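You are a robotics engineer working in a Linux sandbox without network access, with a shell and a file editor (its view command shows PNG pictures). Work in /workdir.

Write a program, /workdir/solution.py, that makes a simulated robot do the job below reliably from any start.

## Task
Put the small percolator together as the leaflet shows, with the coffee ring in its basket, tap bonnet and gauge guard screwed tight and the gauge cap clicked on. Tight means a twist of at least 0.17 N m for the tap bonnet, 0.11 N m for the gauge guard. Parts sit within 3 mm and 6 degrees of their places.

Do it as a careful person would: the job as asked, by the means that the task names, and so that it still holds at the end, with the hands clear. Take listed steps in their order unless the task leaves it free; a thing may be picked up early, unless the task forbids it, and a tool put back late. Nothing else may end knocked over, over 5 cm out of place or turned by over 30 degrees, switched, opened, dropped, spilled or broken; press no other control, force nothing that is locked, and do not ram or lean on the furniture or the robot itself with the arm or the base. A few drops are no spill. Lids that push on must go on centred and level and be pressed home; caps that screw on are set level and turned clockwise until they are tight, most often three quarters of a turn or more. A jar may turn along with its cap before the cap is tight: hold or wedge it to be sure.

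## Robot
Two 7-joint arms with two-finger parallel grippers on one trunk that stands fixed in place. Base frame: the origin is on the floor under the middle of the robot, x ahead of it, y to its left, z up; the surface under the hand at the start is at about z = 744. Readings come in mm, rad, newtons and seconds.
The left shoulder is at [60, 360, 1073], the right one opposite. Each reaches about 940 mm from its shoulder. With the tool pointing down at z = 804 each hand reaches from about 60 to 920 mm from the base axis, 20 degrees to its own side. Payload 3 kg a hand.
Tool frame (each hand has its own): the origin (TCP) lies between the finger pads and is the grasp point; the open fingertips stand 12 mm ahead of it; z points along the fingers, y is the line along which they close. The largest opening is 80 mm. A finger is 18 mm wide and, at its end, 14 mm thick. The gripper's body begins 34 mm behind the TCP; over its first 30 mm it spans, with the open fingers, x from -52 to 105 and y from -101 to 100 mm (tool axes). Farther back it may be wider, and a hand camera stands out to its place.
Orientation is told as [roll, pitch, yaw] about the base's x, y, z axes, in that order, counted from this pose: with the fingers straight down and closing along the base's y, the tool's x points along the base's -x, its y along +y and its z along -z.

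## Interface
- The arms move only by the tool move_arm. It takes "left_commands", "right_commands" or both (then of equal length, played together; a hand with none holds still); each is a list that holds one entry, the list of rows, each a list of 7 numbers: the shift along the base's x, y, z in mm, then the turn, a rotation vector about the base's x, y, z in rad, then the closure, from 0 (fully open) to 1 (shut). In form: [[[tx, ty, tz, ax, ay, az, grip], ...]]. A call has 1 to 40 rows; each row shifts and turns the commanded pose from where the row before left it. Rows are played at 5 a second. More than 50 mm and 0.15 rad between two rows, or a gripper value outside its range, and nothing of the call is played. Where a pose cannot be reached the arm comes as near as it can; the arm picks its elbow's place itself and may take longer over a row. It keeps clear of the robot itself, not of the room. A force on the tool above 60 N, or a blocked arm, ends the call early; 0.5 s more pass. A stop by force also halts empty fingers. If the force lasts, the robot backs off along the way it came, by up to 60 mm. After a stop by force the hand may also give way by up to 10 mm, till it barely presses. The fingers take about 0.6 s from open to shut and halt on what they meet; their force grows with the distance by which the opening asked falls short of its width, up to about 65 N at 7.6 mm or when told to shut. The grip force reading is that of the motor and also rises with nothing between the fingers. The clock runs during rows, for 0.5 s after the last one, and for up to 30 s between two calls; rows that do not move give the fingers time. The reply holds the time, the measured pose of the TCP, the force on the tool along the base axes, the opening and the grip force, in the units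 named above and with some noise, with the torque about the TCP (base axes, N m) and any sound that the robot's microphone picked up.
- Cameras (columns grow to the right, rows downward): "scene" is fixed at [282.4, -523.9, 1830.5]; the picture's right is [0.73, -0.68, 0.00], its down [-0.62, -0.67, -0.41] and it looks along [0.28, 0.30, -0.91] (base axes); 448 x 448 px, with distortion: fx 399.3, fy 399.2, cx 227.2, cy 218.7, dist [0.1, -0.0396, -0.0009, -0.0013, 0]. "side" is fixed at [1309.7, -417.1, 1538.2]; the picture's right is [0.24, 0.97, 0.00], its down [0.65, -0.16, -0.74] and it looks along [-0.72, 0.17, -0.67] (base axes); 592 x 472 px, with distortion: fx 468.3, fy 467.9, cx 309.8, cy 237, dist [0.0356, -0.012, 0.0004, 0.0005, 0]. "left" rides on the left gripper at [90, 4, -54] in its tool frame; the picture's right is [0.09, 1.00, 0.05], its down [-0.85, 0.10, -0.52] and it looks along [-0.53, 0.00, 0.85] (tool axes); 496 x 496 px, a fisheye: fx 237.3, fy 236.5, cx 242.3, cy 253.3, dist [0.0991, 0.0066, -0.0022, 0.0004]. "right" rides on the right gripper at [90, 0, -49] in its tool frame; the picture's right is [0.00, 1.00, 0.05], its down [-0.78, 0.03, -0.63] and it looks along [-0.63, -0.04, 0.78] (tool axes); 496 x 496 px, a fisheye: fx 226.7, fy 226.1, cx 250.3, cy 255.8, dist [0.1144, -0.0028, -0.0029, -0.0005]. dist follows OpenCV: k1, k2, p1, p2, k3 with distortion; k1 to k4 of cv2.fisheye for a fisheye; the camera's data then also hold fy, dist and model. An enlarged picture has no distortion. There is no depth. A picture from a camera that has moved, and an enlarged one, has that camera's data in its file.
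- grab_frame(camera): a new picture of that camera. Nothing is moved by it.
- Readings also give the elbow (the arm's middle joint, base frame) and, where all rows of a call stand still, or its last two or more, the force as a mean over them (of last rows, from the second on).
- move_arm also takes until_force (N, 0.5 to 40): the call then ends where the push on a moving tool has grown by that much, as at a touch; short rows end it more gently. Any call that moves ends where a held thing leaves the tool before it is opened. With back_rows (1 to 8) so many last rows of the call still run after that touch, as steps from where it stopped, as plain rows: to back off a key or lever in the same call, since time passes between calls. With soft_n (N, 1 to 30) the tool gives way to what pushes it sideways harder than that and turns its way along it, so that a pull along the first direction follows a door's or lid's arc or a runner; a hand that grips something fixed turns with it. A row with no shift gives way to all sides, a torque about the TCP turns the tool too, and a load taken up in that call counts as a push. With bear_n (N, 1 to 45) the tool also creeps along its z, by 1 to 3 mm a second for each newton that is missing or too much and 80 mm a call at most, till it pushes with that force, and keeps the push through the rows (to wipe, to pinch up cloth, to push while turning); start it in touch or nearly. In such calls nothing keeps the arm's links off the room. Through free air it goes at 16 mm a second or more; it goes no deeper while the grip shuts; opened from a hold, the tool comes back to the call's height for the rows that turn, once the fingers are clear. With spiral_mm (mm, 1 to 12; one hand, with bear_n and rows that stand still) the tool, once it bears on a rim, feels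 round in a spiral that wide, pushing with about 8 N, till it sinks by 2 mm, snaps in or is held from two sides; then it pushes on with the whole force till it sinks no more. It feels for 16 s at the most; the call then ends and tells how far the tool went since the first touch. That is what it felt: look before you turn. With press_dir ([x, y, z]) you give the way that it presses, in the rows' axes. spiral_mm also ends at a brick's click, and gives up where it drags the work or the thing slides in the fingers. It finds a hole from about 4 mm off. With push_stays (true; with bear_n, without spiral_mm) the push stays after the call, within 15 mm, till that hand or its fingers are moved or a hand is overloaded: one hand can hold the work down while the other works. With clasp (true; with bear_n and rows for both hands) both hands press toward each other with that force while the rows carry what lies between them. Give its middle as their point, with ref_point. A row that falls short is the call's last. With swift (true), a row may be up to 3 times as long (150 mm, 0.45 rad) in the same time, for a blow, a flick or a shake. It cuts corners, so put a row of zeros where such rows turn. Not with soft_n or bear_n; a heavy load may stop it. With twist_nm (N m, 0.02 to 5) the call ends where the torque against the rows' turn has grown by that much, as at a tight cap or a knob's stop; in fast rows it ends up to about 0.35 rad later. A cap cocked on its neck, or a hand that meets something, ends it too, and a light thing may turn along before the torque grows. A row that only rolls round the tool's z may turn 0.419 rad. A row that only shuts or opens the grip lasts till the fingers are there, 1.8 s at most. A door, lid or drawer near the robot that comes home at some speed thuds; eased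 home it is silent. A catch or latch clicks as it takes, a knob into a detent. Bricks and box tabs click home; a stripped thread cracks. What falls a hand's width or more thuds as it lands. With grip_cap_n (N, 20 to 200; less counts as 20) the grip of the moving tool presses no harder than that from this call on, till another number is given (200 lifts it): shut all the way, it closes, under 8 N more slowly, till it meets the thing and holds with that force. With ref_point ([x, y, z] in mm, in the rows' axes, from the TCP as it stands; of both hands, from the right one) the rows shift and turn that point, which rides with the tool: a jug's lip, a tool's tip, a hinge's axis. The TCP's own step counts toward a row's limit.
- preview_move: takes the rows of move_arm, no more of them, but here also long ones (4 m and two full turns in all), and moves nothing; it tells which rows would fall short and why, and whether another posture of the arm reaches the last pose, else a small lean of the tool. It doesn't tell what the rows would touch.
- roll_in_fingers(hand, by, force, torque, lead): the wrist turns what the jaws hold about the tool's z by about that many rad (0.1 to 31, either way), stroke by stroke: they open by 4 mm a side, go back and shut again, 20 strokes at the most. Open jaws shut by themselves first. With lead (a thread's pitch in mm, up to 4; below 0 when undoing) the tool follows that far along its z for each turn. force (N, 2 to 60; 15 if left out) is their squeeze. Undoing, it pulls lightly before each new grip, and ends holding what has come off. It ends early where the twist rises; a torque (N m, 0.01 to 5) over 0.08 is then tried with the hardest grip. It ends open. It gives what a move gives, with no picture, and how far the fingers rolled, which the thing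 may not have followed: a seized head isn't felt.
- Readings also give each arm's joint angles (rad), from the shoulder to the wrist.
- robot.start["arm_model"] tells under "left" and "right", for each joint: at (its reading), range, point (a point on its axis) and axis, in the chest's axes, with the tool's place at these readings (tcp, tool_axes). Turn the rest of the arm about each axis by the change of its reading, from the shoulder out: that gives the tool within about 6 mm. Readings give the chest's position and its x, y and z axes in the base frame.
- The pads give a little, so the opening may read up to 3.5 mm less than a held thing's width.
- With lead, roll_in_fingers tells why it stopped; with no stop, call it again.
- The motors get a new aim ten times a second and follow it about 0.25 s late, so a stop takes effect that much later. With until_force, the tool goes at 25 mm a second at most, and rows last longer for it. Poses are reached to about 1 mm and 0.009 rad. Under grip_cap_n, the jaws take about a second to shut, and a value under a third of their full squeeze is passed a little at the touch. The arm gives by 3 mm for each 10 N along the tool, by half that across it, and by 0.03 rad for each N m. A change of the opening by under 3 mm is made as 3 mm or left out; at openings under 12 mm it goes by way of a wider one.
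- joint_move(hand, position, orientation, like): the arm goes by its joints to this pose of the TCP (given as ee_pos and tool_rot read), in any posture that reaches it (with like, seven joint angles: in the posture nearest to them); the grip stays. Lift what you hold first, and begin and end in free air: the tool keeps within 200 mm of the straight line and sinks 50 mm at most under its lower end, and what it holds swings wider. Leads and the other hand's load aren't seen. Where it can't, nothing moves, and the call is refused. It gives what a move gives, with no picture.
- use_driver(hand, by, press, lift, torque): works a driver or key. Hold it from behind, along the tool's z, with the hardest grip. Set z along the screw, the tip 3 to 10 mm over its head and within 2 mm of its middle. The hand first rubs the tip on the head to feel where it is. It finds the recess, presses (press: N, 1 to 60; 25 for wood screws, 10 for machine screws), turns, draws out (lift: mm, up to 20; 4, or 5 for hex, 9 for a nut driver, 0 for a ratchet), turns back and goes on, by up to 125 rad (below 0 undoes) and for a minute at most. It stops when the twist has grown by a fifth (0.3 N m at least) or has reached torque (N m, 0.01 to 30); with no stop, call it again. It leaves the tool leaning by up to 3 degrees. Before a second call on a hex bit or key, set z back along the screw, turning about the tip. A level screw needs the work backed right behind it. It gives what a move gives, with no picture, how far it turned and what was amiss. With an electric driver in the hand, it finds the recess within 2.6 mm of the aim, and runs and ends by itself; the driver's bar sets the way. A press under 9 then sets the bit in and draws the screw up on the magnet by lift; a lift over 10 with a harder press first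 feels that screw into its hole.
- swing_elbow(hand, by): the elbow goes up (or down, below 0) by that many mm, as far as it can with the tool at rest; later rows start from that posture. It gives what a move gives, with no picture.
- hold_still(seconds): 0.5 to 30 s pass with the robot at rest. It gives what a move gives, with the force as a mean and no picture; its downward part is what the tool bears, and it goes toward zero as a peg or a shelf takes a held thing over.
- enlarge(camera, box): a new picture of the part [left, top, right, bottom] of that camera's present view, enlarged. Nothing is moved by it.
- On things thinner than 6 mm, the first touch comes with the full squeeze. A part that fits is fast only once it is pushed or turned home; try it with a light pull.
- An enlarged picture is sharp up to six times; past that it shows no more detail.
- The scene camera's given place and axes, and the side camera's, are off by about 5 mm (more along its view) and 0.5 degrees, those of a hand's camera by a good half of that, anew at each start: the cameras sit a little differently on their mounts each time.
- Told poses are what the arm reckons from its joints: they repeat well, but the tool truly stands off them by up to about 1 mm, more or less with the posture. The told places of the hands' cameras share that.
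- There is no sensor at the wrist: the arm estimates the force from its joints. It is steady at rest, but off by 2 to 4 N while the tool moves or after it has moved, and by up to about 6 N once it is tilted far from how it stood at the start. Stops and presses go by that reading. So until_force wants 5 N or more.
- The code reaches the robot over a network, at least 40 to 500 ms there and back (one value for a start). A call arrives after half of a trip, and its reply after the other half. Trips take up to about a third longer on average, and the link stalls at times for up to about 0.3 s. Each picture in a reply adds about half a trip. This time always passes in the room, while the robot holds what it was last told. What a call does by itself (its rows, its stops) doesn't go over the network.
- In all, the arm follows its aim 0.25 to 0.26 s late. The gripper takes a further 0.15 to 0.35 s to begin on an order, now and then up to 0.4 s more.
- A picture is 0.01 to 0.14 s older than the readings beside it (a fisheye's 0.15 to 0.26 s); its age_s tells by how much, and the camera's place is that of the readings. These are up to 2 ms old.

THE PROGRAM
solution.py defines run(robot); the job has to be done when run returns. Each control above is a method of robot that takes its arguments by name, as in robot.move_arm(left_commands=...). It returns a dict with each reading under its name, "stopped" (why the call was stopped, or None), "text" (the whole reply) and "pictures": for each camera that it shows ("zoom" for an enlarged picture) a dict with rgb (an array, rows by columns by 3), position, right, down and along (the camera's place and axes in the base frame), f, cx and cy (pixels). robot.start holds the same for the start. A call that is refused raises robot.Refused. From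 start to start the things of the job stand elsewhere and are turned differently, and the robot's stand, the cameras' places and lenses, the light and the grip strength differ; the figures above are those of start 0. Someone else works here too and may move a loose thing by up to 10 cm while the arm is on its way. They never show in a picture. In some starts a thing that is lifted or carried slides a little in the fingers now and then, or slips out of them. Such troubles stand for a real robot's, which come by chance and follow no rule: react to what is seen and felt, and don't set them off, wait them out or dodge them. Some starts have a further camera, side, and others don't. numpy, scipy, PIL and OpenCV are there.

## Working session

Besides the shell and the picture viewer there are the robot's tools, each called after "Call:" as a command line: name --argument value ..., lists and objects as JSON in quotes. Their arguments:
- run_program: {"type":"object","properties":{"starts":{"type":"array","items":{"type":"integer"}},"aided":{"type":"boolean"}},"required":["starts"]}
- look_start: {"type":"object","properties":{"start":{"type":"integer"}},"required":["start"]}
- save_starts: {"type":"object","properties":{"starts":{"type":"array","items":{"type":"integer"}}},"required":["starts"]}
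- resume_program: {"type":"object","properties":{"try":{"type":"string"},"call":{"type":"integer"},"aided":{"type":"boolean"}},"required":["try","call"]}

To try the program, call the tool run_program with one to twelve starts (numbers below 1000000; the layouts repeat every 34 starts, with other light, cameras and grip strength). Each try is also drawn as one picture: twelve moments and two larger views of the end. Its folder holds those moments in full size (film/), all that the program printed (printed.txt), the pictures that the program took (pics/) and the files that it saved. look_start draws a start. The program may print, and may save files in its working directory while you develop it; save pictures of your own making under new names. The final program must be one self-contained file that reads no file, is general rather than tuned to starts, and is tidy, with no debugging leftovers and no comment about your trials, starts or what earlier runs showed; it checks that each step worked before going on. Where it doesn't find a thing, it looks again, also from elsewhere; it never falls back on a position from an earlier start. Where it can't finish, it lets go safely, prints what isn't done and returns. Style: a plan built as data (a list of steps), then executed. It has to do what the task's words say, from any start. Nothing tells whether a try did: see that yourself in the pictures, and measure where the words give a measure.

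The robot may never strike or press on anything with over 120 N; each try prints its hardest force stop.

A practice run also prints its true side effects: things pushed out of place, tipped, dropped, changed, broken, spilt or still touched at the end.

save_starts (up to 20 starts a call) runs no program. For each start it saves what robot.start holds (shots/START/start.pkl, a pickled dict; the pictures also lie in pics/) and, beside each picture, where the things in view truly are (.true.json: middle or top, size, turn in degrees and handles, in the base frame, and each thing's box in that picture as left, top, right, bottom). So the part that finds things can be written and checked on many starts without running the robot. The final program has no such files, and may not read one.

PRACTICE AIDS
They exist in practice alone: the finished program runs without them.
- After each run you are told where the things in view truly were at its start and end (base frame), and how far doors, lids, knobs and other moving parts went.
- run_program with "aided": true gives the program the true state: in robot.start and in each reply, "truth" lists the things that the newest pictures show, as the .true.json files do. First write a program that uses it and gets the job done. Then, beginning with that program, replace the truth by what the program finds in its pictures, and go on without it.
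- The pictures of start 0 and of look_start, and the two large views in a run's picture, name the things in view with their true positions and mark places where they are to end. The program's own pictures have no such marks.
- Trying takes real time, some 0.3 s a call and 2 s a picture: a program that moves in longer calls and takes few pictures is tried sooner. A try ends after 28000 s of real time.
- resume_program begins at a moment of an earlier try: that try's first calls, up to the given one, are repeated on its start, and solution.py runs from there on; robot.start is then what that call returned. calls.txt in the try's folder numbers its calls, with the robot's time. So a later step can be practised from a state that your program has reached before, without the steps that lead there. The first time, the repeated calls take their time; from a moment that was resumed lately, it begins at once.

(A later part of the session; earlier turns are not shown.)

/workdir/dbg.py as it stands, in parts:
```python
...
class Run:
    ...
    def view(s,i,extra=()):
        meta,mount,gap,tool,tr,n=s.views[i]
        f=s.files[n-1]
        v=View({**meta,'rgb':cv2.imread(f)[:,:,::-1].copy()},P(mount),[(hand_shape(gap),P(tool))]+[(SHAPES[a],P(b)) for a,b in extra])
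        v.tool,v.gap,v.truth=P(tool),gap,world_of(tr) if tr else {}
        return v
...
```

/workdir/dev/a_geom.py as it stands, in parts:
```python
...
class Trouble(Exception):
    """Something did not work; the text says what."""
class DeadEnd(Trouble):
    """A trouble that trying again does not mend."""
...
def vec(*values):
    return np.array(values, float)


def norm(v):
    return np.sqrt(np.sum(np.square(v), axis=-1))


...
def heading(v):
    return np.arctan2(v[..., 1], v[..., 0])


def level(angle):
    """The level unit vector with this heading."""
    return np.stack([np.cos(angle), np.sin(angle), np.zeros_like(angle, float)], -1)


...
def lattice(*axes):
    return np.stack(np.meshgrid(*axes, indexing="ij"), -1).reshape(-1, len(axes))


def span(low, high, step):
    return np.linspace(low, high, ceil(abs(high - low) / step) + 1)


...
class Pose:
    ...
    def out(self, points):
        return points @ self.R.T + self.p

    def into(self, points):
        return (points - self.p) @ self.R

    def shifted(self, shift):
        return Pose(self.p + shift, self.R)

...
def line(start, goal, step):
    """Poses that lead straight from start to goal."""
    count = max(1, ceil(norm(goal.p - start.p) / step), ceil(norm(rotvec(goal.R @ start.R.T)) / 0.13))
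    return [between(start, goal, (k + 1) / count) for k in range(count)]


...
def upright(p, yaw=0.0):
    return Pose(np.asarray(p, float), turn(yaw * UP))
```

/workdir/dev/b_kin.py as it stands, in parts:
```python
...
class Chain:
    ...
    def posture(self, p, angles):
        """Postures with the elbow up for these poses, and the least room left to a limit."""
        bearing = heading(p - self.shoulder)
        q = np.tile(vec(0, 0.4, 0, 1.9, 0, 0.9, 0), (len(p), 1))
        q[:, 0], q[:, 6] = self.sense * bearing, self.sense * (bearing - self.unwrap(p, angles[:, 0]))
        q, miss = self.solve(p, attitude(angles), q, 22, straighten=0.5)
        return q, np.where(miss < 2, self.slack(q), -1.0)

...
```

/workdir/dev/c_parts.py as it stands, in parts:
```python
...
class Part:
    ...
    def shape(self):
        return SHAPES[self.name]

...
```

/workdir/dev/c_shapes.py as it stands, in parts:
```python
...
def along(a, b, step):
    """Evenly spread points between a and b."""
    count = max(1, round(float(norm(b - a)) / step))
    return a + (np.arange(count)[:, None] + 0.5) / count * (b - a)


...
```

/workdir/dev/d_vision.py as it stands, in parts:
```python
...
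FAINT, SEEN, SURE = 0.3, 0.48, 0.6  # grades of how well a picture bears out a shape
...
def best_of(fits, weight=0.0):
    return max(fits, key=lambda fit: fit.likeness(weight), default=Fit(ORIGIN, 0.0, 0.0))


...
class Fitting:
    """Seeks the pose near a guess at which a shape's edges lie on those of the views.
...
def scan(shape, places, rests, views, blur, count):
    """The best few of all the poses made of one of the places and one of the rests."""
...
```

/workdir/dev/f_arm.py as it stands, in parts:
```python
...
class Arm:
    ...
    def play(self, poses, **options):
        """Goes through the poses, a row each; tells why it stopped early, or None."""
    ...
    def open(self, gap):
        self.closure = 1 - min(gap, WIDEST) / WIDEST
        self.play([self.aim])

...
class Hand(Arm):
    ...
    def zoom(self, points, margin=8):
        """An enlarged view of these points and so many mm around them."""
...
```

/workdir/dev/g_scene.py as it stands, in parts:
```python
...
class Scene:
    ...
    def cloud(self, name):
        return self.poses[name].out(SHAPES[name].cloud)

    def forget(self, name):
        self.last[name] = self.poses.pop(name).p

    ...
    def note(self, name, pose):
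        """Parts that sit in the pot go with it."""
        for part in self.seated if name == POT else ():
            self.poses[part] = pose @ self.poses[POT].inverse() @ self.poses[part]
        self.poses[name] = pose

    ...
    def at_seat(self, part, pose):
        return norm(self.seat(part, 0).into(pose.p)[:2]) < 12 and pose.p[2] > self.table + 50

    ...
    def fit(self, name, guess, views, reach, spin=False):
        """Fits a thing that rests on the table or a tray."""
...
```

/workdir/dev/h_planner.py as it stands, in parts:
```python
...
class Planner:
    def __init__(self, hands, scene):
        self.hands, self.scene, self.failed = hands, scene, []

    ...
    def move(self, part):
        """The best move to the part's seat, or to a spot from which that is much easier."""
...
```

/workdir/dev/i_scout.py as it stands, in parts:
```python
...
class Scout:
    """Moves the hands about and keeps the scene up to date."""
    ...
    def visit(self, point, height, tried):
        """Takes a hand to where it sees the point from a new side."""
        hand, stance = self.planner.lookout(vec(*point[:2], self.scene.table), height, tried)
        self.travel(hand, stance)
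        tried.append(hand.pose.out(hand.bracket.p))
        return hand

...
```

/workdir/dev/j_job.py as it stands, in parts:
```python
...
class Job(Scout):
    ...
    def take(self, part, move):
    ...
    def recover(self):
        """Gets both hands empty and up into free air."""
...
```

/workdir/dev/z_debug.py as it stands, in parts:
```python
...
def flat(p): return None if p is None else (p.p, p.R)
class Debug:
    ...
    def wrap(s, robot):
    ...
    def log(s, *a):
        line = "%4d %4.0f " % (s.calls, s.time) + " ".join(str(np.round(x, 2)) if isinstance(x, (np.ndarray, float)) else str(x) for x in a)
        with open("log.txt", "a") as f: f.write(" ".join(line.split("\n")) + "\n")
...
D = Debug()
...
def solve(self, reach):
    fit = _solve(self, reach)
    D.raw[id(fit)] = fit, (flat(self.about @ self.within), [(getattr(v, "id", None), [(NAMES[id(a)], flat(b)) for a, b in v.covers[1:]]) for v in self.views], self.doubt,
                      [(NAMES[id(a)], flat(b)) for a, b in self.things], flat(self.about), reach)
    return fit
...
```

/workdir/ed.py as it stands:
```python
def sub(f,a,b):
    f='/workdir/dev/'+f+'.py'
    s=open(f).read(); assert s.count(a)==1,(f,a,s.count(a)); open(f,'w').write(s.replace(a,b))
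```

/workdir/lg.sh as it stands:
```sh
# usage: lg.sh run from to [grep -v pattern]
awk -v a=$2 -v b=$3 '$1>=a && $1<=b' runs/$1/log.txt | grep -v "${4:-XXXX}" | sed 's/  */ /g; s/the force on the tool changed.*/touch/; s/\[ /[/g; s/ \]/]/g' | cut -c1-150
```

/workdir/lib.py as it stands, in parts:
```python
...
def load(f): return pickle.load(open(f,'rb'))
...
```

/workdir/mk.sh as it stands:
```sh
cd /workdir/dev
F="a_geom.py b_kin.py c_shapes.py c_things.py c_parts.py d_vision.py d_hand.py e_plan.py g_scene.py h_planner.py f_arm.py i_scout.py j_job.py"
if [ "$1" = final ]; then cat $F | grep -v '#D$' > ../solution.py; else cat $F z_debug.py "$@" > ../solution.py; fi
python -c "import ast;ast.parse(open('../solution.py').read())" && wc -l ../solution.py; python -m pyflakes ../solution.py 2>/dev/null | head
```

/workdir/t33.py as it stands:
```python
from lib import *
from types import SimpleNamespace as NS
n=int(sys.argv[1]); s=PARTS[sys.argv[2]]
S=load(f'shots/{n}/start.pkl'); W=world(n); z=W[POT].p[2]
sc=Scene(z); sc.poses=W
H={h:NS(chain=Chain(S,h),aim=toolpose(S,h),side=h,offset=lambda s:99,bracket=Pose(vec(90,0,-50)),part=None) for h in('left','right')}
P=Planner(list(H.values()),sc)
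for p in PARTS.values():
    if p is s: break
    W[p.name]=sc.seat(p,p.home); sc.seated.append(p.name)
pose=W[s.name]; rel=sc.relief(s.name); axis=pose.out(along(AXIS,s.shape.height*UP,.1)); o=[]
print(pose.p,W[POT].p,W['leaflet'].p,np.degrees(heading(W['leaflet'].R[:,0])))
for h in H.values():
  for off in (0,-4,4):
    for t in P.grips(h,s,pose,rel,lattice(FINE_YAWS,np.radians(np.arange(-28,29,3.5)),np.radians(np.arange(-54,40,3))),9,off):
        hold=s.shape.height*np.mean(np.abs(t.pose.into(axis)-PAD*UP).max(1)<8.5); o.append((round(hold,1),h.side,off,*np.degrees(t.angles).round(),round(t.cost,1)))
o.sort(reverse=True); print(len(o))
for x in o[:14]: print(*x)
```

```bash
cd /workdir && export OMP_NUM_THREADS=1 OPENBLAS_NUM_THREADS=1; cat dev/b_kin.py; sed '/^for h in H/,$d' t33.py > t34.py; cat >> t34.py <<'E'
for h in H.values():
    b=heading(pose.p-h.chain.shoulder); print(h.side,h.chain.shoulder,np.degrees(b),norm((pose.p-h.chain.shoulder)[:2]))
    A=lattice([b],[0],np.radians(np.arange(-10,70,8))); p=np.tile(pose.p+15*UP,(len(A),1))
    q,sl=h.chain.posture(p,A); print(sl.round(2), q[:,3].round(2))
E
python3 t34.py 25 "stem spring"
```

```text
# ---------------------------------------------------------------- kinematics

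class Chain:
    """One arm's joints; all methods work on many postures at once."""

    def __init__(self, start, side):
        model, axes = start["arm_model"][side], np.array(start["chest axes"])
        chest = Pose(np.array(start["chest position"]), axes.T)
        self.at = np.array(model["at"])
        self.low, self.high = np.array(model["range"]).T
        self.points = chest.out(np.array(model["point"]))
        self.axes = unit(np.array(model["axis"]) @ axes)
        tool_axes = Rotation.from_matrix(np.array(model["tool_axes"]).T).as_matrix()
        self.tool = chest @ Pose(np.array(model["tcp"]), tool_axes)
        self.shoulder = self.points[0]
        self.sense = np.sign(self.axes[0, 2])

    def forward(self, q):
        """The tool's place and axes, and each joint's point and axis."""
        R, shift = np.tile(np.eye(3), (len(q), 1, 1)), np.zeros((len(q), 3))
        points, axes = [], []
        for point, axis, angle in zip(self.points, self.axes, (q - self.at).T):
            points.append(R @ point + shift)
            axes.append(R @ axis)
            K = np.cross(np.eye(3), axis)
            R = R @ (np.eye(3) + np.multiply.outer(np.sin(angle), K)
                     + np.multiply.outer(1 - np.cos(angle), K @ K))
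            shift = points[-1] - R @ point
        return R @ self.tool.p + shift, R @ self.tool.R, np.stack(points, 1), np.stack(axes, 1)

    def solve(self, p, R, q, rounds, straighten=0.0):
        """Postures for the poses, by least steps from q, and by how many mm each misses."""
        for _ in range(rounds):
            at, axes_now, points, axes = self.forward(q)
            error = np.c_[(p - at) / 300, rotvec(R @ axes_now.transpose(0, 2, 1))]
            miss = 300 * norm(error)
            error *= np.minimum(1, 120 / (miss + 1e-9))[:, None]
            Jt = np.concatenate([np.cross(axes, at[:, None] - points) / 300, axes], 2)
            J = Jt.transpose(0, 2, 1)
            pull = -straighten * q * (np.arange(7) == 2)
            step = np.linalg.solve(J @ Jt + 2e-3 * np.eye(6), (error - apply(J, pull))[..., None])
            q = np.clip(q + pull + (Jt @ step)[..., 0], self.low, self.high)
        return q, miss

    def unwrap(self, p, yaw):
        """The yaw among its equals that the last joint can take at p."""
        middle = heading(p - self.shoulder) - self.sense * (self.low[6] + self.high[6]) / 2
        return middle + wrap(yaw - middle)

    def posture(self, p, angles):
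        """Postures with the elbow up for these poses, and the least room left to a limit."""
        bearing = heading(p - self.shoulder)
        q = np.tile(vec(0, 0.4, 0, 1.9, 0, 0.9, 0), (len(p), 1))
        q[:, 0], q[:, 6] = self.sense * bearing, self.sense * (bearing - self.unwrap(p, angles[:, 0]))
        q, miss = self.solve(p, attitude(angles), q, 22, straighten=0.5)
        return q, np.where(miss < 2, self.slack(q), -1.0)

    def slack(self, q):
        stretched = q[:, 3] - 0.6
        return np.minimum(np.minimum(q - self.low, self.high - q).min(1), stretched)

    def underside(self, q):
        """The low points of balls that fill the wrist, the forearm and the elbow."""
        _, _, points, axes = self.forward(q)
        wrist, across = points[:, 5], axes[:, 5]
        back = axes[:, 4] * np.sign(np.sum(axes[:, 4] * (points[:, 3] - wrist), 1))[:, None]
        balls = [(points[:, 3], 70)] + [(wrist + along * back + aside * across, radius) for along, aside, radius in (
            (0, 0, 55), (0, 75, 52), (0, -75, 52), (75, 80, 38), (75, -80, 38), (140, 60, 40),
            (140, -60, 40), (220, 0, 60), (300, 0, 62), (380, 0, 62))]
        rim = np.r_[[-UP], 0.8 * level(np.arange(6) * pi / 3) - 0.6 * UP]
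        return np.concatenate([centre[:, None] + radius * rim for centre, radius in balls], 1)


[ 869. -115.  734.] [ 770.15 -268.24  734.  ] [1014.    -30.77  734.07] 8.378486974584332
left [  60.11  359.98 1073.1 ] -30.42148836556465 938.0374022329813
[-1. -1. -1. -1. -1. -1. -1. -1. -1. -1.] [1.05 2.3  1.86 0.24 1.08 1.67 1.01 0.13 0.86 0.71]
right [  59.89 -360.02 1073.1 ] 16.84761603633705 845.3931487704403
[-1.   -1.   -1.   -1.    0.26  0.42  0.44  0.41  0.29  0.15] [0.1  0.91 0.1  0.54 0.86 1.02 1.1  1.13 1.1  1.02]
```

```bash
cd /workdir && export OMP_NUM_THREADS=1 OPENBLAS_NUM_THREADS=1; python3 - <<'E'
from ed import sub
sub('h_planner','''0.3 * max(8 - hold, 0) ** 2)] * bool(hold > 4.3)''','''np.interp(hold, (2.8, 4.5, 6.5, 8), (16, 4, 0.7, 0)))] * bool(hold > 2.8)''')
sub('h_planner','''        for rolls in ([0], [-7, 7], [-14, 14], [-20, 20]):''','''        for rolls in ([0], [-7, 7], [-14, -10, 10, 14], [-22, -18, 18, 22]):''')
E
sed '/^pose=W/,$d' t33.py > t34.py; cat >> t34.py <<'E'
rng=np.random.default_rng(int(sys.argv[3])); W0=dict(W)
for k in range(4):
    dz=rng.uniform(-8,12); sc.table=z+dz; sc.poses={a:b.shifted(vec(*rng.normal(0,1.2,2),dz)) for a,b in W0.items()}; t0=time.time()
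    try:
        m=P.move(s); pose=sc.poses[s.name]; print(round(dz),m.direct,np.degrees(m.take.angles).round(),m.take.cost,s.shape.height*np.mean(np.abs(m.take.pose.into(pose.out(along(AXIS,s.shape.height*UP,.1)))-PAD*UP).max(1)<8.5),time.time()-t0)
    except Trouble: print(round(dz),'NONE')
E
(python3 t34.py 25 "stem spring" 1 & python3 t34.py 25 "stem spring" 2; wait)
```

```text
2 False [130. -10. -42.] 15.377699829975633 5.500000000000001 13.503976106643677
4 False [125. -14. -42.] 12.960630031142673 7.6000000000000005 14.271710395812988
5 False [130. -10. -42.] 15.547229761228472 5.500000000000001 13.048226594924927
5 False [130. -14. -42.] 12.298263016644862 7.6000000000000005 13.918941259384155
-3 False [130. -10. -42.] 15.44813983645934 5.500000000000001 13.977790355682373
9 False [130. -10. -42.] 11.110256223672668 9.1 14.318047523498535
1 False [130. -14. -42.] 23.09106307044125 3.8000000000000003 13.721202850341797
-2 False [130. -14. -42.] 12.494335414976756 7.6000000000000005 13.73023509979248
```

```bash
cd /workdir && export OMP_NUM_THREADS=1 OPENBLAS_NUM_THREADS=1; python3 - <<'E'
from ed import sub
sub('g_scene','''        """Fits the pot near one of these poses and takes the table's height from it; tells if its turn is sure."""
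        body = best_of(Fitting(POT_BODY, pose, views, (8, 8, 8, 0, 0, 0)).solve(10) for pose in near)''','''        """Fits the pot near one of these poses, and by the empty pot the table's height; tells if its turn is sure."""
        empty = not self.seated
        body = best_of(Fitting(POT_BODY, pose, views, (8, 8, 8 * empty, 0, 0, 0)).solve(10) for pose in near)''')
sub('g_scene','(2, 2, 2, 0, 0, 0.04)','(2, 2, 2 * empty, 0, 0, 0.04)')
sub('g_scene','(3, 3, 3, 0, 0, 0.02)','(3, 3, 3 * empty, 0, 0, 0.02)')
sub('i_scout','''        while not sure:
            if len(pot) > 6:
                raise Trouble("the pot's tap and gauge were not found")
            pot.append(self.visit(scene.poses[POT].p, HIGH + 30, [view.eye for view in pot]).zoom(scene.cloud(POT), 20))
            sure = scene.level(pot[-2:], [scene.poses[POT]])
''','''        if not sure:
            self.find_pot(pot, 20)
''')
sub('i_scout','''    def examine(self''','''    def find_pot(self, views, radius):
        """Seeks the pot within this radius from one side after another, till its place and its turn are sure."""
        scene, last, tried = self.scene, self.scene.poses[POT], [view.eye for view in views]
        for _ in range(4):
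            views = views[-1:] + [self.visit(last.p, HIGH + 30, tried).zoom(last.out(SHAPES[POT].cloud), radius)]
            places = last.p + lattice(*[span(-radius, radius, 8)] * 2, [0])
            if scene.level(views, scan(POT_BODY, places, [ORIGIN], views, 7, 2)) and len(views) > 1:
                return
        raise DeadEnd("the pot with its tap and gauge was not found")

    def examine(self''')
sub('j_job','''            if fit.match > 0.42:
                scene.note(POT, fit.pose)
                return True
        return False
''','''            if fit.match > (FAINT if norm(fit.pose.out(part.seat) - guess.out(part.seat)) < 2.5 else 0.42):
                scene.note(POT, fit.pose)
                return True
        return fit.count < 40
''')
sub('j_job','''tells whether it was seen."""''','''tells False if it is missing from these views."""''')
sub('j_job','''            raise Trouble("the pot is not where it was")''','''            raise PotGone("the pot is not where it was")''')
sub('j_job','''            move = self.planner.move(part)
            hand, take''','''            move = self.planner.move(part)
            if not move:
                scene.forget(part.name)
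                raise Trouble(f"neither hand can bring the {part.name} to its place")
            hand, take''')
sub('h_planner','''        raise Trouble(f"neither hand can bring the {part.name} to its place")''','''        return None''')
sub('j_job','''            if fit.match > FAINT and norm(off) < 2.8 and fit.pose.lean < rad(5.5):
                scene.note(part.name, fit.pose)
''','''            if fit.match > (FAINT if rise else 0.42) and norm(off) < (part.slack if rise else 2.8) and fit.pose.lean < rad(5.5):
                scene.note(part.name, fit.pose)
                if norm(off) > 3:
                    print(f"Not quite done: the {part.name} lies {norm(off):.0f} mm off its place, out of the fingers' reach.")
''')
sub('j_job','''        for hand in self.hands:
            hand.clicked = False
''','''        self.planner.failed.clear()
        for hand in self.hands:
            hand.clicked = False
''')
sub('j_job','''                D.log("  TROUBLE", trouble)  #D
                with suppress(Trouble):
                    self.recover()
''','''                D.log("  TROUBLE", trouble)  #D
                self.planner.failed += [hand.stance for hand in self.hands]
                with suppress(Trouble):
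                    self.recover()
                if isinstance(trouble, PotGone):
                    self.find_pot([], SHOVE)
''')
E
grep -n "class DeadEnd" -B4 -A4 dev/a_geom.py
```

```text
21-class Trouble(Exception):
22-    """Something did not work; the text says what."""
23-
24-
25:class DeadEnd(Trouble):
26-    """A trouble that trying again does not mend."""
27-
28-
29-# ---------------------------------------------------------------- geometry
```

```bash
cd /workdir && export OMP_NUM_THREADS=1 OPENBLAS_NUM_THREADS=1; python3 - <<'E'
from ed import sub
sub('a_geom','''class DeadEnd(Trouble):''','''class PotGone(Trouble):
    """The pot has to be sought anew."""


class DeadEnd(Trouble):''')
sub('j_job','''            if not move:
                scene.forget''','''            if not move and scene.at_seat(part, scene.poses[part.name]):
                raise DeadEnd(f"the {part.name} does not sit right and cannot be reached")
            if not move:
                scene.forget''')
sub('c_parts','211.7, 215, 152,','211.7, 215, 151,')
E
sh mk.sh
```

```text
2065 ../solution.py
```

Call:
run_program --starts '[49,43,39,59]' --aided true

```text
start 49: the program ran to its end; ended at 334 s after 250 calls; force stops 0; side effects: none; picture: runs/031_start49/film.png
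truly, at the start (base frame, mm): pump stem middle [752.0, 236.0, 817.0], turned 164.0 degrees; stem spring middle [683.0, 225.0, 750.0], turned -146.0 degrees; coffee basket middle [732.0, 366.0, 767.0], turned 178.0 degrees; coffee filter ring middle [663.0, -207.0, 751.0], turned 148.0 degrees; spreader plate middle [600.0, 266.0, 750.0], turned 76.0 degrees; percolator lid middle [768.0, -322.0, 766.0], turned 48.0 degrees; tap seat cup middle [634.0, 409.0, 761.0], turned 164.0 degrees; tap spring middle [605.0, 395.0, 749.0], turned -158.0 degrees; sight tube middle [759.0, -167.0, 806.0], turned 27.0 degrees; tap bonnet middle [549.0, 403.0, 760.0], turned -51.0 degrees; gauge guard middle [829.0, -160.0, 805.0], turned -38.0 degrees; gauge cap middle [622.0, -292.0, 754.0], turned -16.0 degrees; basket tray middle [664.0, 323.0, 744.0], turned -91.0 degrees; small percolator middle [760.0, 21.0, 851.0], turned -76.0 degrees; lid tray middle [739.0, -269.0, 750.0], turned -84.0 degrees
truly, at the end (base frame, mm): pump stem middle [786.0, 28.0, 875.0], turned 165.0 degrees; stem spring middle [787.0, 28.0, 879.0], turned 138.0 degrees; coffee basket middle [786.0, 28.0, 912.0], turned 178.0 degrees; coffee filter ring middle [663.0, -207.0, 751.0], turned 148.0 degrees; spreader plate middle [600.0, 266.0, 750.0], turned 76.0 degrees; percolator lid middle [768.0, -322.0, 766.0], turned 48.0 degrees; tap seat cup middle [634.0, 409.0, 761.0], turned 164.0 degrees; tap spring middle [605.0, 395.0, 749.0], turned -158.0 degrees; sight tube middle [759.0, -167.0, 806.0], turned 27.0 degrees; tap bonnet middle [549.0, 403.0, 760.0], turned -50.0 degrees; gauge guard middle [829.0, -160.0, 805.0], turned -38.0 degrees; gauge cap middle [622.0, -292.0, 754.0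], turned -16.0 degrees
Stopped: move_arm was refused: row 1 steps farther than a row can; nothing moved. Not done: fit coffee ring, fit spreader plate, fit lid, fit seat cup, fit tap spring, fit bonnet, screw bonnet, fit gauge guard, screw gauge guard, fit sight tube, fit gauge cap

start 43: the program ran to its end; ended at 344 s after 250 calls; force stops 0; side effects: none; picture: runs/031_start43/film.png
truly, at the start (base frame, mm): pump stem middle [731.0, -142.0, 813.0], turned -84.0 degrees; stem spring middle [673.0, -162.0, 746.0], turned -134.0 degrees; coffee basket middle [698.0, -7.0, 762.0], turned 90.0 degrees; coffee filter ring middle [507.0, -521.0, 747.0], turned -29.0 degrees; spreader plate middle [590.0, -106.0, 746.0], turned 1.0 degrees; percolator lid middle [563.0, -682.0, 761.0], turned 36.0 degrees; tap seat cup middle [714.0, -93.0, 757.0], turned 5.0 degrees; tap spring middle [745.0, -106.0, 745.0], turned 47.0 degrees; sight tube middle [605.0, -552.0, 801.0], turned -123.0 degrees; tap bonnet middle [568.0, 66.0, 754.0], turned 86.0 degrees; gauge guard middle [656.0, -565.0, 800.0], turned 162.0 degrees; gauge cap middle [410.0, -647.0, 750.0], turned 82.0 degrees; basket tray middle [652.0, -47.0, 740.0], turned -97.0 degrees; small percolator middle [692.0, -357.0, 846.0], turned -73.0 degrees
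truly, at the end (base frame, mm): pump stem middle [718.0, -349.0, 871.0], turned -85.0 degrees; stem spring middle [718.0, -349.0, 874.0], turned -127.0 degrees; coffee basket middle [718.0, -349.0, 907.0], turned 89.0 degrees; coffee filter ring middle [507.0, -521.0, 747.0], turned -29.0 degrees; spreader plate middle [590.0, -106.0, 746.0], turned 1.0 degrees; percolator lid middle [563.0, -682.0, 761.0], turned 36.0 degrees; tap seat cup middle [714.0, -93.0, 757.0], turned 5.0 degrees; tap spring middle [745.0, -106.0, 745.0], turned 47.0 degrees; sight tube middle [605.0, -552.0, 801.0], turned -123.0 degrees; tap bonnet middle [568.0, 66.0, 754.0], turned 86.0 degrees; gauge guard middle [656.0, -565.0, 800.0], turned 162.0 degrees; gauge cap middle [410.0, -647.0, 750.0], turned 82.0 degrees; lid tray middle [546.0, -608.0, 746.0], turned -120.0 degrees
Stopped: move_arm was refused: row 1 steps farther than a row can; nothing moved. Not done: fit coffee ring, fit spreader plate, fit lid, fit seat cup, fit tap spring, fit bonnet, screw bonnet, fit gauge guard, screw gauge guard, fit sight tube, fit gauge cap

start 39: the program ran to its end; ended at 289 s after 266 calls; force stops 0; side effects: none; picture: runs/031_start39/film.png
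truly, at the start (base frame, mm): pump stem middle [678.0, 51.0, 809.0], turned 94.0 degrees; stem spring middle [503.0, 267.0, 742.0], turned -36.0 degrees; coffee basket middle [689.0, 202.0, 759.0], turned -142.0 degrees; coffee filter ring middle [495.0, -335.0, 743.0], turned 62.0 degrees; spreader plate middle [576.0, 109.0, 742.0], turned 118.0 degrees; percolator lid middle [550.0, -474.0, 758.0], turned -40.0 degrees; tap seat cup middle [576.0, 318.0, 750.0], turned -140.0 degrees; sight tube middle [614.0, -359.0, 798.0], turned 1.0 degrees; tap bonnet middle [529.0, 240.0, 762.0], turned 129.0 degrees; gauge guard middle [677.0, -369.0, 797.0], turned 144.0 degrees; gauge cap middle [415.0, -443.0, 746.0], turned 103.0 degrees; small percolator middle [597.0, -102.0, 843.0], turned -135.0 degrees; lid tray middle [546.0, -421.0, 742.0], turned -113.0 degrees; basket tray middle [628.0, 153.0, 736.0], turned -91.0 degrees
truly, at the end (base frame, mm): pump stem middle [616.0, -121.0, 867.0], turned 94.0 degrees; stem spring middle [616.0, -121.0, 871.0], turned -30.0 degrees; coffee basket middle [616.0, -121.0, 904.0], turned -142.0 degrees; coffee filter ring middle [495.0, -335.0, 743.0], turned 62.0 degrees; spreader plate middle [576.0, 109.0, 742.0], turned 118.0 degrees; percolator lid middle [550.0, -474.0, 758.0], turned -40.0 degrees; tap seat cup middle [576.0, 318.0, 750.0], turned -140.0 degrees; tap spring middle [751.0, 127.0, 741.0], turned -129.0 degrees; sight tube middle [614.0, -359.0, 798.0], turned 1.0 degrees; tap bonnet middle [529.0, 240.0, 762.0], turned 129.0 degrees; gauge guard middle [677.0, -369.0, 797.0], turned 144.0 degrees; gauge cap middle [415.0, -443.0, 746.0], turned 103.0 degrees
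Stopped: move_arm was refused: row 1 steps farther than a row can; nothing moved. Not done: fit coffee ring, fit spreader plate, fit lid, fit seat cup, fit tap spring, fit bonnet, screw bonnet, fit gauge guard, screw gauge guard, fit sight tube, fit gauge cap

start 59: the program ran to its end; ended at 275 s after 122 calls; force stops 0; side effects: none; picture: runs/031_start59/film.png
truly, at the start (base frame, mm): pump stem middle [796.0, -68.0, 813.0], turned -119.0 degrees; stem spring middle [869.0, -115.0, 742.0], turned 65.0 degrees; coffee basket middle [792.0, 82.0, 763.0], turned -81.0 degrees; coffee filter ring middle [614.0, -483.0, 747.0], turned 47.0 degrees; spreader plate middle [659.0, 12.0, 746.0], turned -71.0 degrees; percolator lid middle [715.0, -626.0, 762.0], turned 39.0 degrees; tap seat cup middle [694.0, 126.0, 757.0], turned -97.0 degrees; tap spring middle [680.0, 164.0, 745.0], turned -22.0 degrees; sight tube middle [700.0, -501.0, 802.0], turned -66.0 degrees; tap bonnet middle [651.0, 116.0, 766.0], turned 148.0 degrees; gauge guard middle [779.0, -487.0, 801.0], turned 165.0 degrees; gauge cap middle [545.0, -611.0, 750.0], turned -15.0 degrees; small percolator middle [753.0, -291.0, 847.0], turned -37.0 degrees; lid tray middle [667.0, -574.0, 746.0], turned -97.0 degrees
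truly, at the end (base frame, mm): pump stem middle [769.0, -269.0, 871.0], turned -119.0 degrees; stem spring middle [887.0, -211.0, 742.0], turned 58.0 degrees; coffee basket middle [792.0, 82.0, 763.0], turned -81.0 degrees; coffee filter ring middle [614.0, -483.0, 747.0], turned 47.0 degrees; spreader plate middle [659.0, 12.0, 746.0], turned -71.0 degrees; percolator lid middle [715.0, -626.0, 762.0], turned 39.0 degrees; tap seat cup middle [694.0, 126.0, 757.0], turned -97.0 degrees; tap spring middle [680.0, 164.0, 745.0], turned -22.0 degrees; sight tube middle [700.0, -501.0, 802.0], turned -66.0 degrees; tap bonnet middle [651.0, 116.0, 766.0], turned 148.0 degrees; gauge guard middle [779.0, -487.0, 801.0], turned 165.0 degrees; gauge cap middle [545.0, -611.0, 750.0], turned -15.0 degrees
Stopped: neither hand can bring the stem spring to its place. Not done: fit stem spring, fit basket, fit coffee ring, fit spreader plate, fit lid, fit seat cup, fit tap spring, fit bonnet, screw bonnet, fit gauge guard, screw gauge guard, fit sight tube, fit gauge cap
```

```bash
cd /workdir && sh lg.sh 031_start59 49 130 "refine\|suspect\|examine\|held" | head -30; cat dev/a_geom.py | sed -n 30,140p
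```

```text
 50 58 pot percolator m 0.62 s 0.95 d [0. -0.2 0.] lean 0.0 err [-1. -0.2 0.8] #35
 50 58 inspect pump stem m 0.55 s 0.78 d [-1. -0.1 -0.5] lean 0.4 err [-0.6 0. 0.4] #36
 50 58 off [0.73 -0.75 -0.47] 0.38
 50 58 TRUE [1.3 -0.46 62.] tilt 0 yaw -119.0 pot [770.15 -268.24 734.] -37.0
 50 58 STEP fit stem spring
 50 58 plan right RELAY [130. -10. -42.] [120. -10. -42.] 25.0
 51 74 travel right [864.39 -111.19 918.42] [130. -10. -42.]
 53 78 travel right [864.39 -111.19 813.42] [130. -10. -42.]
 56 80 TROUBLE neither hand can bring the stem spring to its place
 57 90 FIND stem spring [868.37 -116.05 733.06] 180.0
 57 90 travel right [777.67 -90.18 968.42] [165. 0. 0.]
 61 94 plan right RELAY [130. -10. -42.] [135. -10. -42.] 30.04
 61 94 travel right [864.75 -111.18 918.42] [130. -10. -42.]
 64 113 travel right [864.75 -111.18 813.42] [130. -10. -42.]
 67 114 plan right RELAY [130. -14. -42.] [75. -14. -42.] 41.62
 67 114 travel right [863.97 -111.35 918.42] [130. -14. -42.]
 69 133 travel right [863.97 -111.35 813.42] [130. -14. -42.]
 71 134 plan right RELAY [130. -10. -42.] [135. -10. -42.] 25.54
 71 134 travel right [864.1 -111.24 918.42] [130. -10. -42.]
 73 153 travel right [864.1 -111.24 813.42] [130. -10. -42.]
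 76 155 plan right RELAY [130. -10. -42.] [135. -10. -42.] 24.67
 78 173 at stem spring m 0.42 s 1.00 d [0.1 -0. -0.4] lean 0.0 err [84.7 -47. -1.2] #49
 79 176 shut gap 0.0 miss [0.03 0.37 -0.]
 81 178 TROUBLE the stem spring is not between the fingers
 82 180 plan right RELAY [130. -10. -42.] [135. -10. -42.] 28.52
 83 195 travel right [863.64 -111.73 918.42] [130. -10. -42.]
 88 196 TROUBLE neither hand can bring the stem spring to its place
 89 203 FIND stem spring [886.29 -211.76 733.36] 180.0
 89 203 travel right [803.86 -257.6 968.42] [210. 0. 0.]
 93 209 TROUBLE neither hand can bring the stem spring to its place
    """A trouble that trying again does not mend."""


# ---------------------------------------------------------------- geometry

UP = np.array([0.0, 0.0, 1.0])
TOOL_DOWN = np.diag([-1.0, 1.0, -1.0])


def vec(*values):
    return np.array(values, float)


def norm(v):
    return np.sqrt(np.sum(np.square(v), axis=-1))


def unit(v):
    return v / (norm(v)[..., None] + 1e-12)


def wrap(angle):
    return (angle + pi) % (2 * pi) - pi


def heading(v):
    return np.arctan2(v[..., 1], v[..., 0])


def level(angle):
    """The level unit vector with this heading."""
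    return np.stack([np.cos(angle), np.sin(angle), np.zeros_like(angle, float)], -1)


def turn(rotvec):
    rotvec = np.asarray(rotvec, float)
    return Rotation.from_rotvec(rotvec.reshape(-1, 3)).as_matrix().reshape(rotvec.shape + (3,))


def rotvec(matrix):
    return Rotation.from_matrix(matrix).as_rotvec()


def apply(matrix, v):
    return np.einsum("...ij,...j->...i", matrix, v)


def attitude(angles):
    """The tool's axes for (yaw, roll, tilt); the tilt leans the hand to its camera's side."""
    return Rotation.from_euler("ZXY", angles * vec(1, 1, -1)).as_matrix() @ TOOL_DOWN


def lattice(*axes):
    return np.stack(np.meshgrid(*axes, indexing="ij"), -1).reshape(-1, len(axes))


def span(low, high, step):
    return np.linspace(low, high, ceil(abs(high - low) / step) + 1)


def box_points(low, high, step):
    """Points on the faces of a box."""
    points = lattice(*[span(a, b, step) for a, b in zip(low, high)])
    return points[(np.isclose(points, low) | np.isclose(points, high)).any(1)]


@dataclass(frozen=True)
class Pose:
    p: np.ndarray
    R: np.ndarray = field(default_factory=lambda: np.eye(3))

    def __matmul__(self, other):
        return Pose(self.p + self.R @ other.p, self.R @ other.R)

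    def inverse(self):
        return Pose(-self.p @ self.R, self.R.T)

    def out(self, points):
        return points @ self.R.T + self.p

    def into(self, points):
        return (points - self.p) @ self.R

    def shifted(self, shift):
        return Pose(self.p + shift, self.R)

    @property
    def axis(self):
        return self.R[:, 2]

    @property
    def lean(self):
        return float(np.arccos(np.clip(self.R[2, 2], -1, 1)))


def between(start, goal, share):
    return Pose(start.p + share * (goal.p - start.p), turn(share * rotvec(goal.R @ start.R.T)) @ start.R)


def line(start, goal, step):
    """Poses that lead straight from start to goal."""
    count = max(1, ceil(norm(goal.p - start.p) / step), ceil(norm(rotvec(goal.R @ start.R.T)) / 0.13))
    return [between(start, goal, (k + 1) / count) for k in range(count)]


def fallen(pose):
    return pose.lean > rad(25)


def upright(p, yaw=0.0):
    return Pose(np.asarray(p, float), turn(yaw * UP))
```

```bash
cd /workdir && export OMP_NUM_THREADS=1 OPENBLAS_NUM_THREADS=1; sh lg.sh 031_start59 76 88 "travel"; sed -n 76,80p runs/031_start59/calls.txt; COLS=3 SIZE=350 CROP=120 python3 dbg.py 031_start59:48,49,49b
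```

```text
 76 155 refine stem spring m 0.88 s 1.00 d [0. -0.2 -0.1] lean 0.0 err [-0.4 -1. -0.8] #48
 76 155 plan right RELAY [130. -10. -42.] [135. -10. -42.] 24.67
 78 173 at stem spring m 0.42 s 1.00 d [0.1 -0. -0.4] lean 0.0 err [84.7 -47. -1.2] #49
 79 176 shut gap 0.0 miss [0.03 0.37 -0.]
 81 178 TROUBLE the stem spring is not between the fingers
 82 180 plan right RELAY [130. -10. -42.] [135. -10. -42.] 28.52
 85 196 refine basket tray m 0.90 s 0.31 d [0.9 -1.6 0.] lean 0.0 err [-1.1 -1.3 -0.6] #50
 85 196 suspect stem spring m 0.00 s 1.00 d [0. 0. 0.] lean 0.0 err [-18.9 94.7 -1.3] #51
 86 196 examine stem spring m 0.00 s 1.00 d [0.4 -0.4 -0.] lean 0.0 err [-18.5 94.3 -1.3] #52
 88 196 examine stem spring m 0.77 s 1.00 d [-0.8 0.5 -0.] lean 0.0 err [-0.7 -0.8 -0.6] #53
 88 196 TROUBLE neither hand can bring the stem spring to its place
76 155.5 s enlarge
77 173.2 s move_arm
78 173.5 s enlarge
79 175.9 s move_arm
80 177.1 s move_arm
```

View /workdir/v/dbg.png

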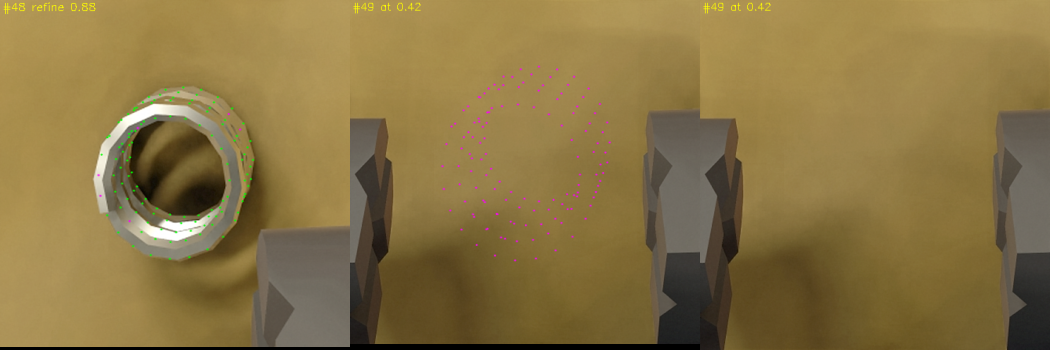

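```bash
cd /workdir && export OMP_NUM_THREADS=1 OPENBLAS_NUM_THREADS=1; python3 - <<'E'
from ed import sub
sub('j_job','''            hand.play([upright(pose.p, yaw) @ within @ Pose(vec(0, push, 0)) for push in (0, 3, 4, 4, 0, -2, -3, -4, -4.7)])
''','''            turned = upright(pose.p, yaw) @ within
            hand.play(line(hand.aim, turned, 5) + [turned @ Pose(vec(0, push, 0)) for push in (3, 4, 4, 0, -2, -3, -4, -4.7)])
''')
sub('j_job','''        if fit.match < FAINT:
            raise Trouble(f"the {part.name} was not where the hand came down")''','''        if scene.fit(part.name, fit.pose, views[1:], 1).match < FAINT:
            scene.forget(part.name)
            raise Trouble(f"the {part.name} was not where the hand came down")''')
sub('j_job','''            D.log("STEP", action, *details)  #D''','''            D.log("STEP", action, *details); D.dump(job, PLAN[index])  #D''')
sub('z_debug','''    def acted(''','''    def dump(s, job, step):
        st = {k: v for k, v in job.robot.start.items() if k in ("arm_model", "chest axes", "chest position")}
        st["pictures"] = {h.side: {k: v for k, v in job.robot.start["pictures"][h.side].items() if k != "rgb"} for h in job.hands}
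        sc = job.scene
        s.states[step[:2]] = (s.calls, st, sc.table, {k: flat(v) for k, v in sc.poses.items()}, list(sc.seated),
                              [(flat(h.bracket), flat(h.mount), flat(h.aim), h.closure, {k: v for k, v in h.reply.items() if k.startswith(h.side) or k == "stopped"}) for h in job.hands])
    def acted(''')
sub('z_debug','''    def wrap(s, robot):
''','''    def wrap(s, robot):
        s.states = {}
''')
sub('z_debug','''open("debug.pkl", "wb"))''','''open("debug.pkl", "wb")); pickle.dump(D.states, open("states.pkl", "wb"))''')
E
cat > rs.py <<'E'
# usage: rs.py run action part [count] -> builds a solution that resumes at that step
import sys,pickle,base64,os
S=pickle.load(open(f'runs/{sys.argv[1]}/states.pkl','rb')); key=[k for k in S if k[0]==sys.argv[2] and sys.argv[3] in k[-1]][0]
n=int(sys.argv[4]) if len(sys.argv)>4 else 20
open('dev/xr.py','w').write(f'''
import base64
STATE = pickle.loads(base64.b64decode({base64.b64encode(pickle.dumps(S[key]))!r}))
PLAN = PLAN[[step[:2] for step in PLAN].index({key!r}):][:{n}]
def _init(self, robot):
    D.calls, st, table, poses, seated, hands = STATE
    for pic in st["pictures"].values(): pic["rgb"] = np.zeros((496, 496, 3), np.uint8)
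    robot.start = {{**st, **hands[0][4], **hands[1][4]}}
    Scout.__init__(self, robot)
    self.scene.table, self.scene.poses, self.scene.seated = table, {{k: Pose(*v) for k, v in poses.items()}}, seated
    for h, (b, m, a, c, r) in zip(self.hands, hands): h.bracket, h.mount, h.aim, h.closure = Pose(*b), Pose(*m), Pose(*a), c
Job.__init__ = _init
''')
os.system('sh mk.sh xr.py'); print('call',S[key][0])
E
sh mk.sh
```

```text
2074 ../solution.py
```

Call:
run_program --starts '[49,43,39,93]' --aided true

```text
start 49: the program ran to its end; ended at 956 s after 542 calls; force stops 0; side effects: none; picture: runs/032_start49/film.png
truly, at the start (base frame, mm): pump stem middle [752.0, 236.0, 817.0], turned 164.0 degrees; stem spring middle [683.0, 225.0, 750.0], turned -146.0 degrees; coffee basket middle [732.0, 366.0, 767.0], turned 178.0 degrees; coffee filter ring middle [663.0, -207.0, 751.0], turned 148.0 degrees; spreader plate middle [600.0, 266.0, 750.0], turned 76.0 degrees; percolator lid middle [768.0, -322.0, 766.0], turned 48.0 degrees; tap seat cup middle [634.0, 409.0, 761.0], turned 164.0 degrees; tap spring middle [605.0, 395.0, 749.0], turned -158.0 degrees; sight tube middle [759.0, -167.0, 806.0], turned 27.0 degrees; tap bonnet middle [549.0, 403.0, 760.0], turned -51.0 degrees; gauge guard middle [829.0, -160.0, 805.0], turned -38.0 degrees; gauge cap middle [622.0, -292.0, 754.0], turned -16.0 degrees; basket tray middle [664.0, 323.0, 744.0], turned -91.0 degrees; small percolator middle [760.0, 21.0, 851.0], turned -76.0 degrees; lid tray middle [739.0, -269.0, 750.0], turned -84.0 degrees
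truly, at the end (base frame, mm): pump stem middle [786.0, 26.0, 875.0], turned 162.0 degrees; stem spring middle [787.0, 26.0, 879.0], turned 152.0 degrees; coffee basket middle [787.0, 27.0, 912.0], turned 176.0 degrees; coffee filter ring middle [786.0, 26.0, 899.0], turned 174.0 degrees; spreader plate middle [786.0, 27.0, 938.0], turned 74.0 degrees; percolator lid middle [785.0, 27.0, 979.0], turned 45.0 degrees; tap seat cup middle [658.0, 1.0, 831.0], turned -169.0 degrees; tap spring middle [658.0, 1.0, 835.0], turned -160.0 degrees; sight tube middle [727.0, -78.0, 892.0], turned 27.0 degrees; tap bonnet middle [658.0, 2.0, 855.0], turned -123.0 degrees; gauge guard middle [728.0, -77.0, 883.0], turned -39.0 degrees; gauge cap middle [728.0, -77.0, 949.0], turned -2.0 degrees

start 43: the program ran to its end; ended at 1013 s after 595 calls; force stops 0; side effects: none; picture: runs/032_start43/film.png
truly, at the start (base frame, mm): pump stem middle [731.0, -142.0, 813.0], turned -84.0 degrees; stem spring middle [673.0, -162.0, 746.0], turned -134.0 degrees; coffee basket middle [698.0, -7.0, 762.0], turned 90.0 degrees; coffee filter ring middle [507.0, -521.0, 747.0], turned -29.0 degrees; spreader plate middle [590.0, -106.0, 746.0], turned 1.0 degrees; percolator lid middle [563.0, -682.0, 761.0], turned 36.0 degrees; tap seat cup middle [714.0, -93.0, 757.0], turned 5.0 degrees; tap spring middle [745.0, -106.0, 745.0], turned 47.0 degrees; sight tube middle [605.0, -552.0, 801.0], turned -123.0 degrees; tap bonnet middle [568.0, 66.0, 754.0], turned 86.0 degrees; gauge guard middle [656.0, -565.0, 800.0], turned 162.0 degrees; gauge cap middle [410.0, -647.0, 750.0], turned 82.0 degrees; basket tray middle [652.0, -47.0, 740.0], turned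 -97.0 degrees; small percolator middle [692.0, -357.0, 846.0], turned -73.0 degrees
truly, at the end (base frame, mm): pump stem middle [718.0, -372.0, 870.0], turned -103.0 degrees; stem spring middle [718.0, -372.0, 874.0], turned -135.0 degrees; coffee basket middle [718.0, -371.0, 907.0], turned 72.0 degrees; coffee filter ring middle [718.0, -372.0, 894.0], turned -42.0 degrees; spreader plate middle [718.0, -371.0, 933.0], turned -17.0 degrees; percolator lid middle [719.0, -370.0, 974.0], turned 11.0 degrees; tap seat cup middle [589.0, -371.0, 827.0], turned -3.0 degrees; tap spring middle [590.0, -371.0, 831.0], turned -2.0 degrees; sight tube middle [605.0, -552.0, 801.0], turned -123.0 degrees; tap bonnet middle [589.0, -371.0, 851.0], turned -152.0 degrees; gauge guard middle [641.0, -462.0, 878.0], turned -173.0 degrees; gauge cap middle [410.0, -647.0, 750.0], turned 82.0 degrees; lid tray middle [546.0, -608.0, 746.0], turned -120.0 degrees
Stopped: the hand met something over the gauge guard. Not done: screw gauge guard, fit sight tube, fit gauge cap

start 39: the program ran to its end; ended at 1103 s after 1021 calls; force stops 0; side effects: none; picture: runs/032_start39/film.png
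truly, at the start (base frame, mm): pump stem middle [678.0, 51.0, 809.0], turned 94.0 degrees; stem spring middle [503.0, 267.0, 742.0], turned -36.0 degrees; coffee basket middle [689.0, 202.0, 759.0], turned -142.0 degrees; coffee filter ring middle [495.0, -335.0, 743.0], turned 62.0 degrees; spreader plate middle [576.0, 109.0, 742.0], turned 118.0 degrees; percolator lid middle [550.0, -474.0, 758.0], turned -40.0 degrees; tap seat cup middle [576.0, 318.0, 750.0], turned -140.0 degrees; sight tube middle [614.0, -359.0, 798.0], turned 1.0 degrees; tap bonnet middle [529.0, 240.0, 762.0], turned 129.0 degrees; gauge guard middle [677.0, -369.0, 797.0], turned 144.0 degrees; gauge cap middle [415.0, -443.0, 746.0], turned 103.0 degrees; small percolator middle [597.0, -102.0, 843.0], turned -135.0 degrees; lid tray middle [546.0, -421.0, 742.0], turned -113.0 degrees; basket tray middle [628.0, 153.0, 736.0], turned -91.0 degrees
truly, at the end (base frame, mm): pump stem middle [616.0, -122.0, 867.0], turned 93.0 degrees; stem spring middle [616.0, -121.0, 871.0], turned -34.0 degrees; coffee basket middle [616.0, -122.0, 904.0], turned -145.0 degrees; coffee filter ring middle [494.0, -330.0, 743.0], turned 73.0 degrees; spreader plate middle [576.0, 109.0, 742.0], turned 118.0 degrees; percolator lid middle [551.0, -474.0, 758.0], turned -40.0 degrees; tap seat cup middle [576.0, 318.0, 750.0], turned -140.0 degrees; tap spring middle [755.0, 122.0, 741.0], turned -129.0 degrees; sight tube middle [615.0, -359.0, 798.0], turned 1.0 degrees; tap bonnet middle [529.0, 240.0, 762.0], turned 129.0 degrees; gauge guard middle [678.0, -369.0, 797.0], turned 144.0 degrees; gauge cap middle [415.0, -443.0, 746.0], turned 103.0 degrees
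Stopped: the right arm was held up on its way (stopped in row 3 (right hand): the held thing left the tool; the commanded pose is now the measured one). Not done: fit coffee ring, fit spreader plate, fit lid, fit seat cup, fit tap spring, fit bonnet, screw bonnet, fit gauge guard, screw gauge guard, fit sight tube, fit gauge cap

start 93: the program ran to its end; ended at 839 s after 541 calls; force stops 0; side effects: none; picture: runs/032_start93/film.png
truly, at the start (base frame, mm): pump stem middle [796.0, -68.0, 813.0], turned -119.0 degrees; stem spring middle [869.0, -115.0, 742.0], turned 65.0 degrees; coffee basket middle [792.0, 82.0, 763.0], turned -81.0 degrees; coffee filter ring middle [614.0, -483.0, 747.0], turned 47.0 degrees; spreader plate middle [659.0, 12.0, 746.0], turned -71.0 degrees; percolator lid middle [715.0, -626.0, 762.0], turned 39.0 degrees; tap seat cup middle [706.0, 146.0, 757.0], turned -104.0 degrees; tap spring middle [680.0, 164.0, 745.0], turned -22.0 degrees; sight tube middle [700.0, -501.0, 802.0], turned -66.0 degrees; tap bonnet middle [651.0, 116.0, 766.0], turned 148.0 degrees; gauge guard middle [779.0, -487.0, 801.0], turned 165.0 degrees; gauge cap middle [545.0, -611.0, 750.0], turned -15.0 degrees; basket tray middle [730.0, 37.0, 740.0], turned -104.0 degrees; small percolator middle [753.0, -291.0, 847.0], turned -37.0 degrees
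truly, at the end (base frame, mm): pump stem middle [768.0, -273.0, 871.0], turned -121.0 degrees; stem spring middle [768.0, -273.0, 875.0], turned 62.0 degrees; coffee basket middle [768.0, -272.0, 907.0], turned 7.0 degrees; coffee filter ring middle [768.0, -268.0, 895.0], turned 44.0 degrees; spreader plate middle [768.0, -273.0, 934.0], turned -73.0 degrees; percolator lid middle [767.0, -273.0, 975.0], turned 40.0 degrees; tap seat cup middle [686.0, -374.0, 827.0], turned -68.0 degrees; tap spring middle [686.0, -374.0, 831.0], turned -68.0 degrees; sight tube middle [790.0, -389.0, 888.0], turned -60.0 degrees; tap bonnet middle [685.0, -374.0, 851.0], turned 148.0 degrees; gauge guard middle [790.0, -390.0, 879.0], turned -120.0 degrees; gauge cap middle [790.0, -390.0, 945.0], turned 74.0 degrees
Not quite done: the coffee ring lies 5 mm off its place, out of the fingers' reach.
```

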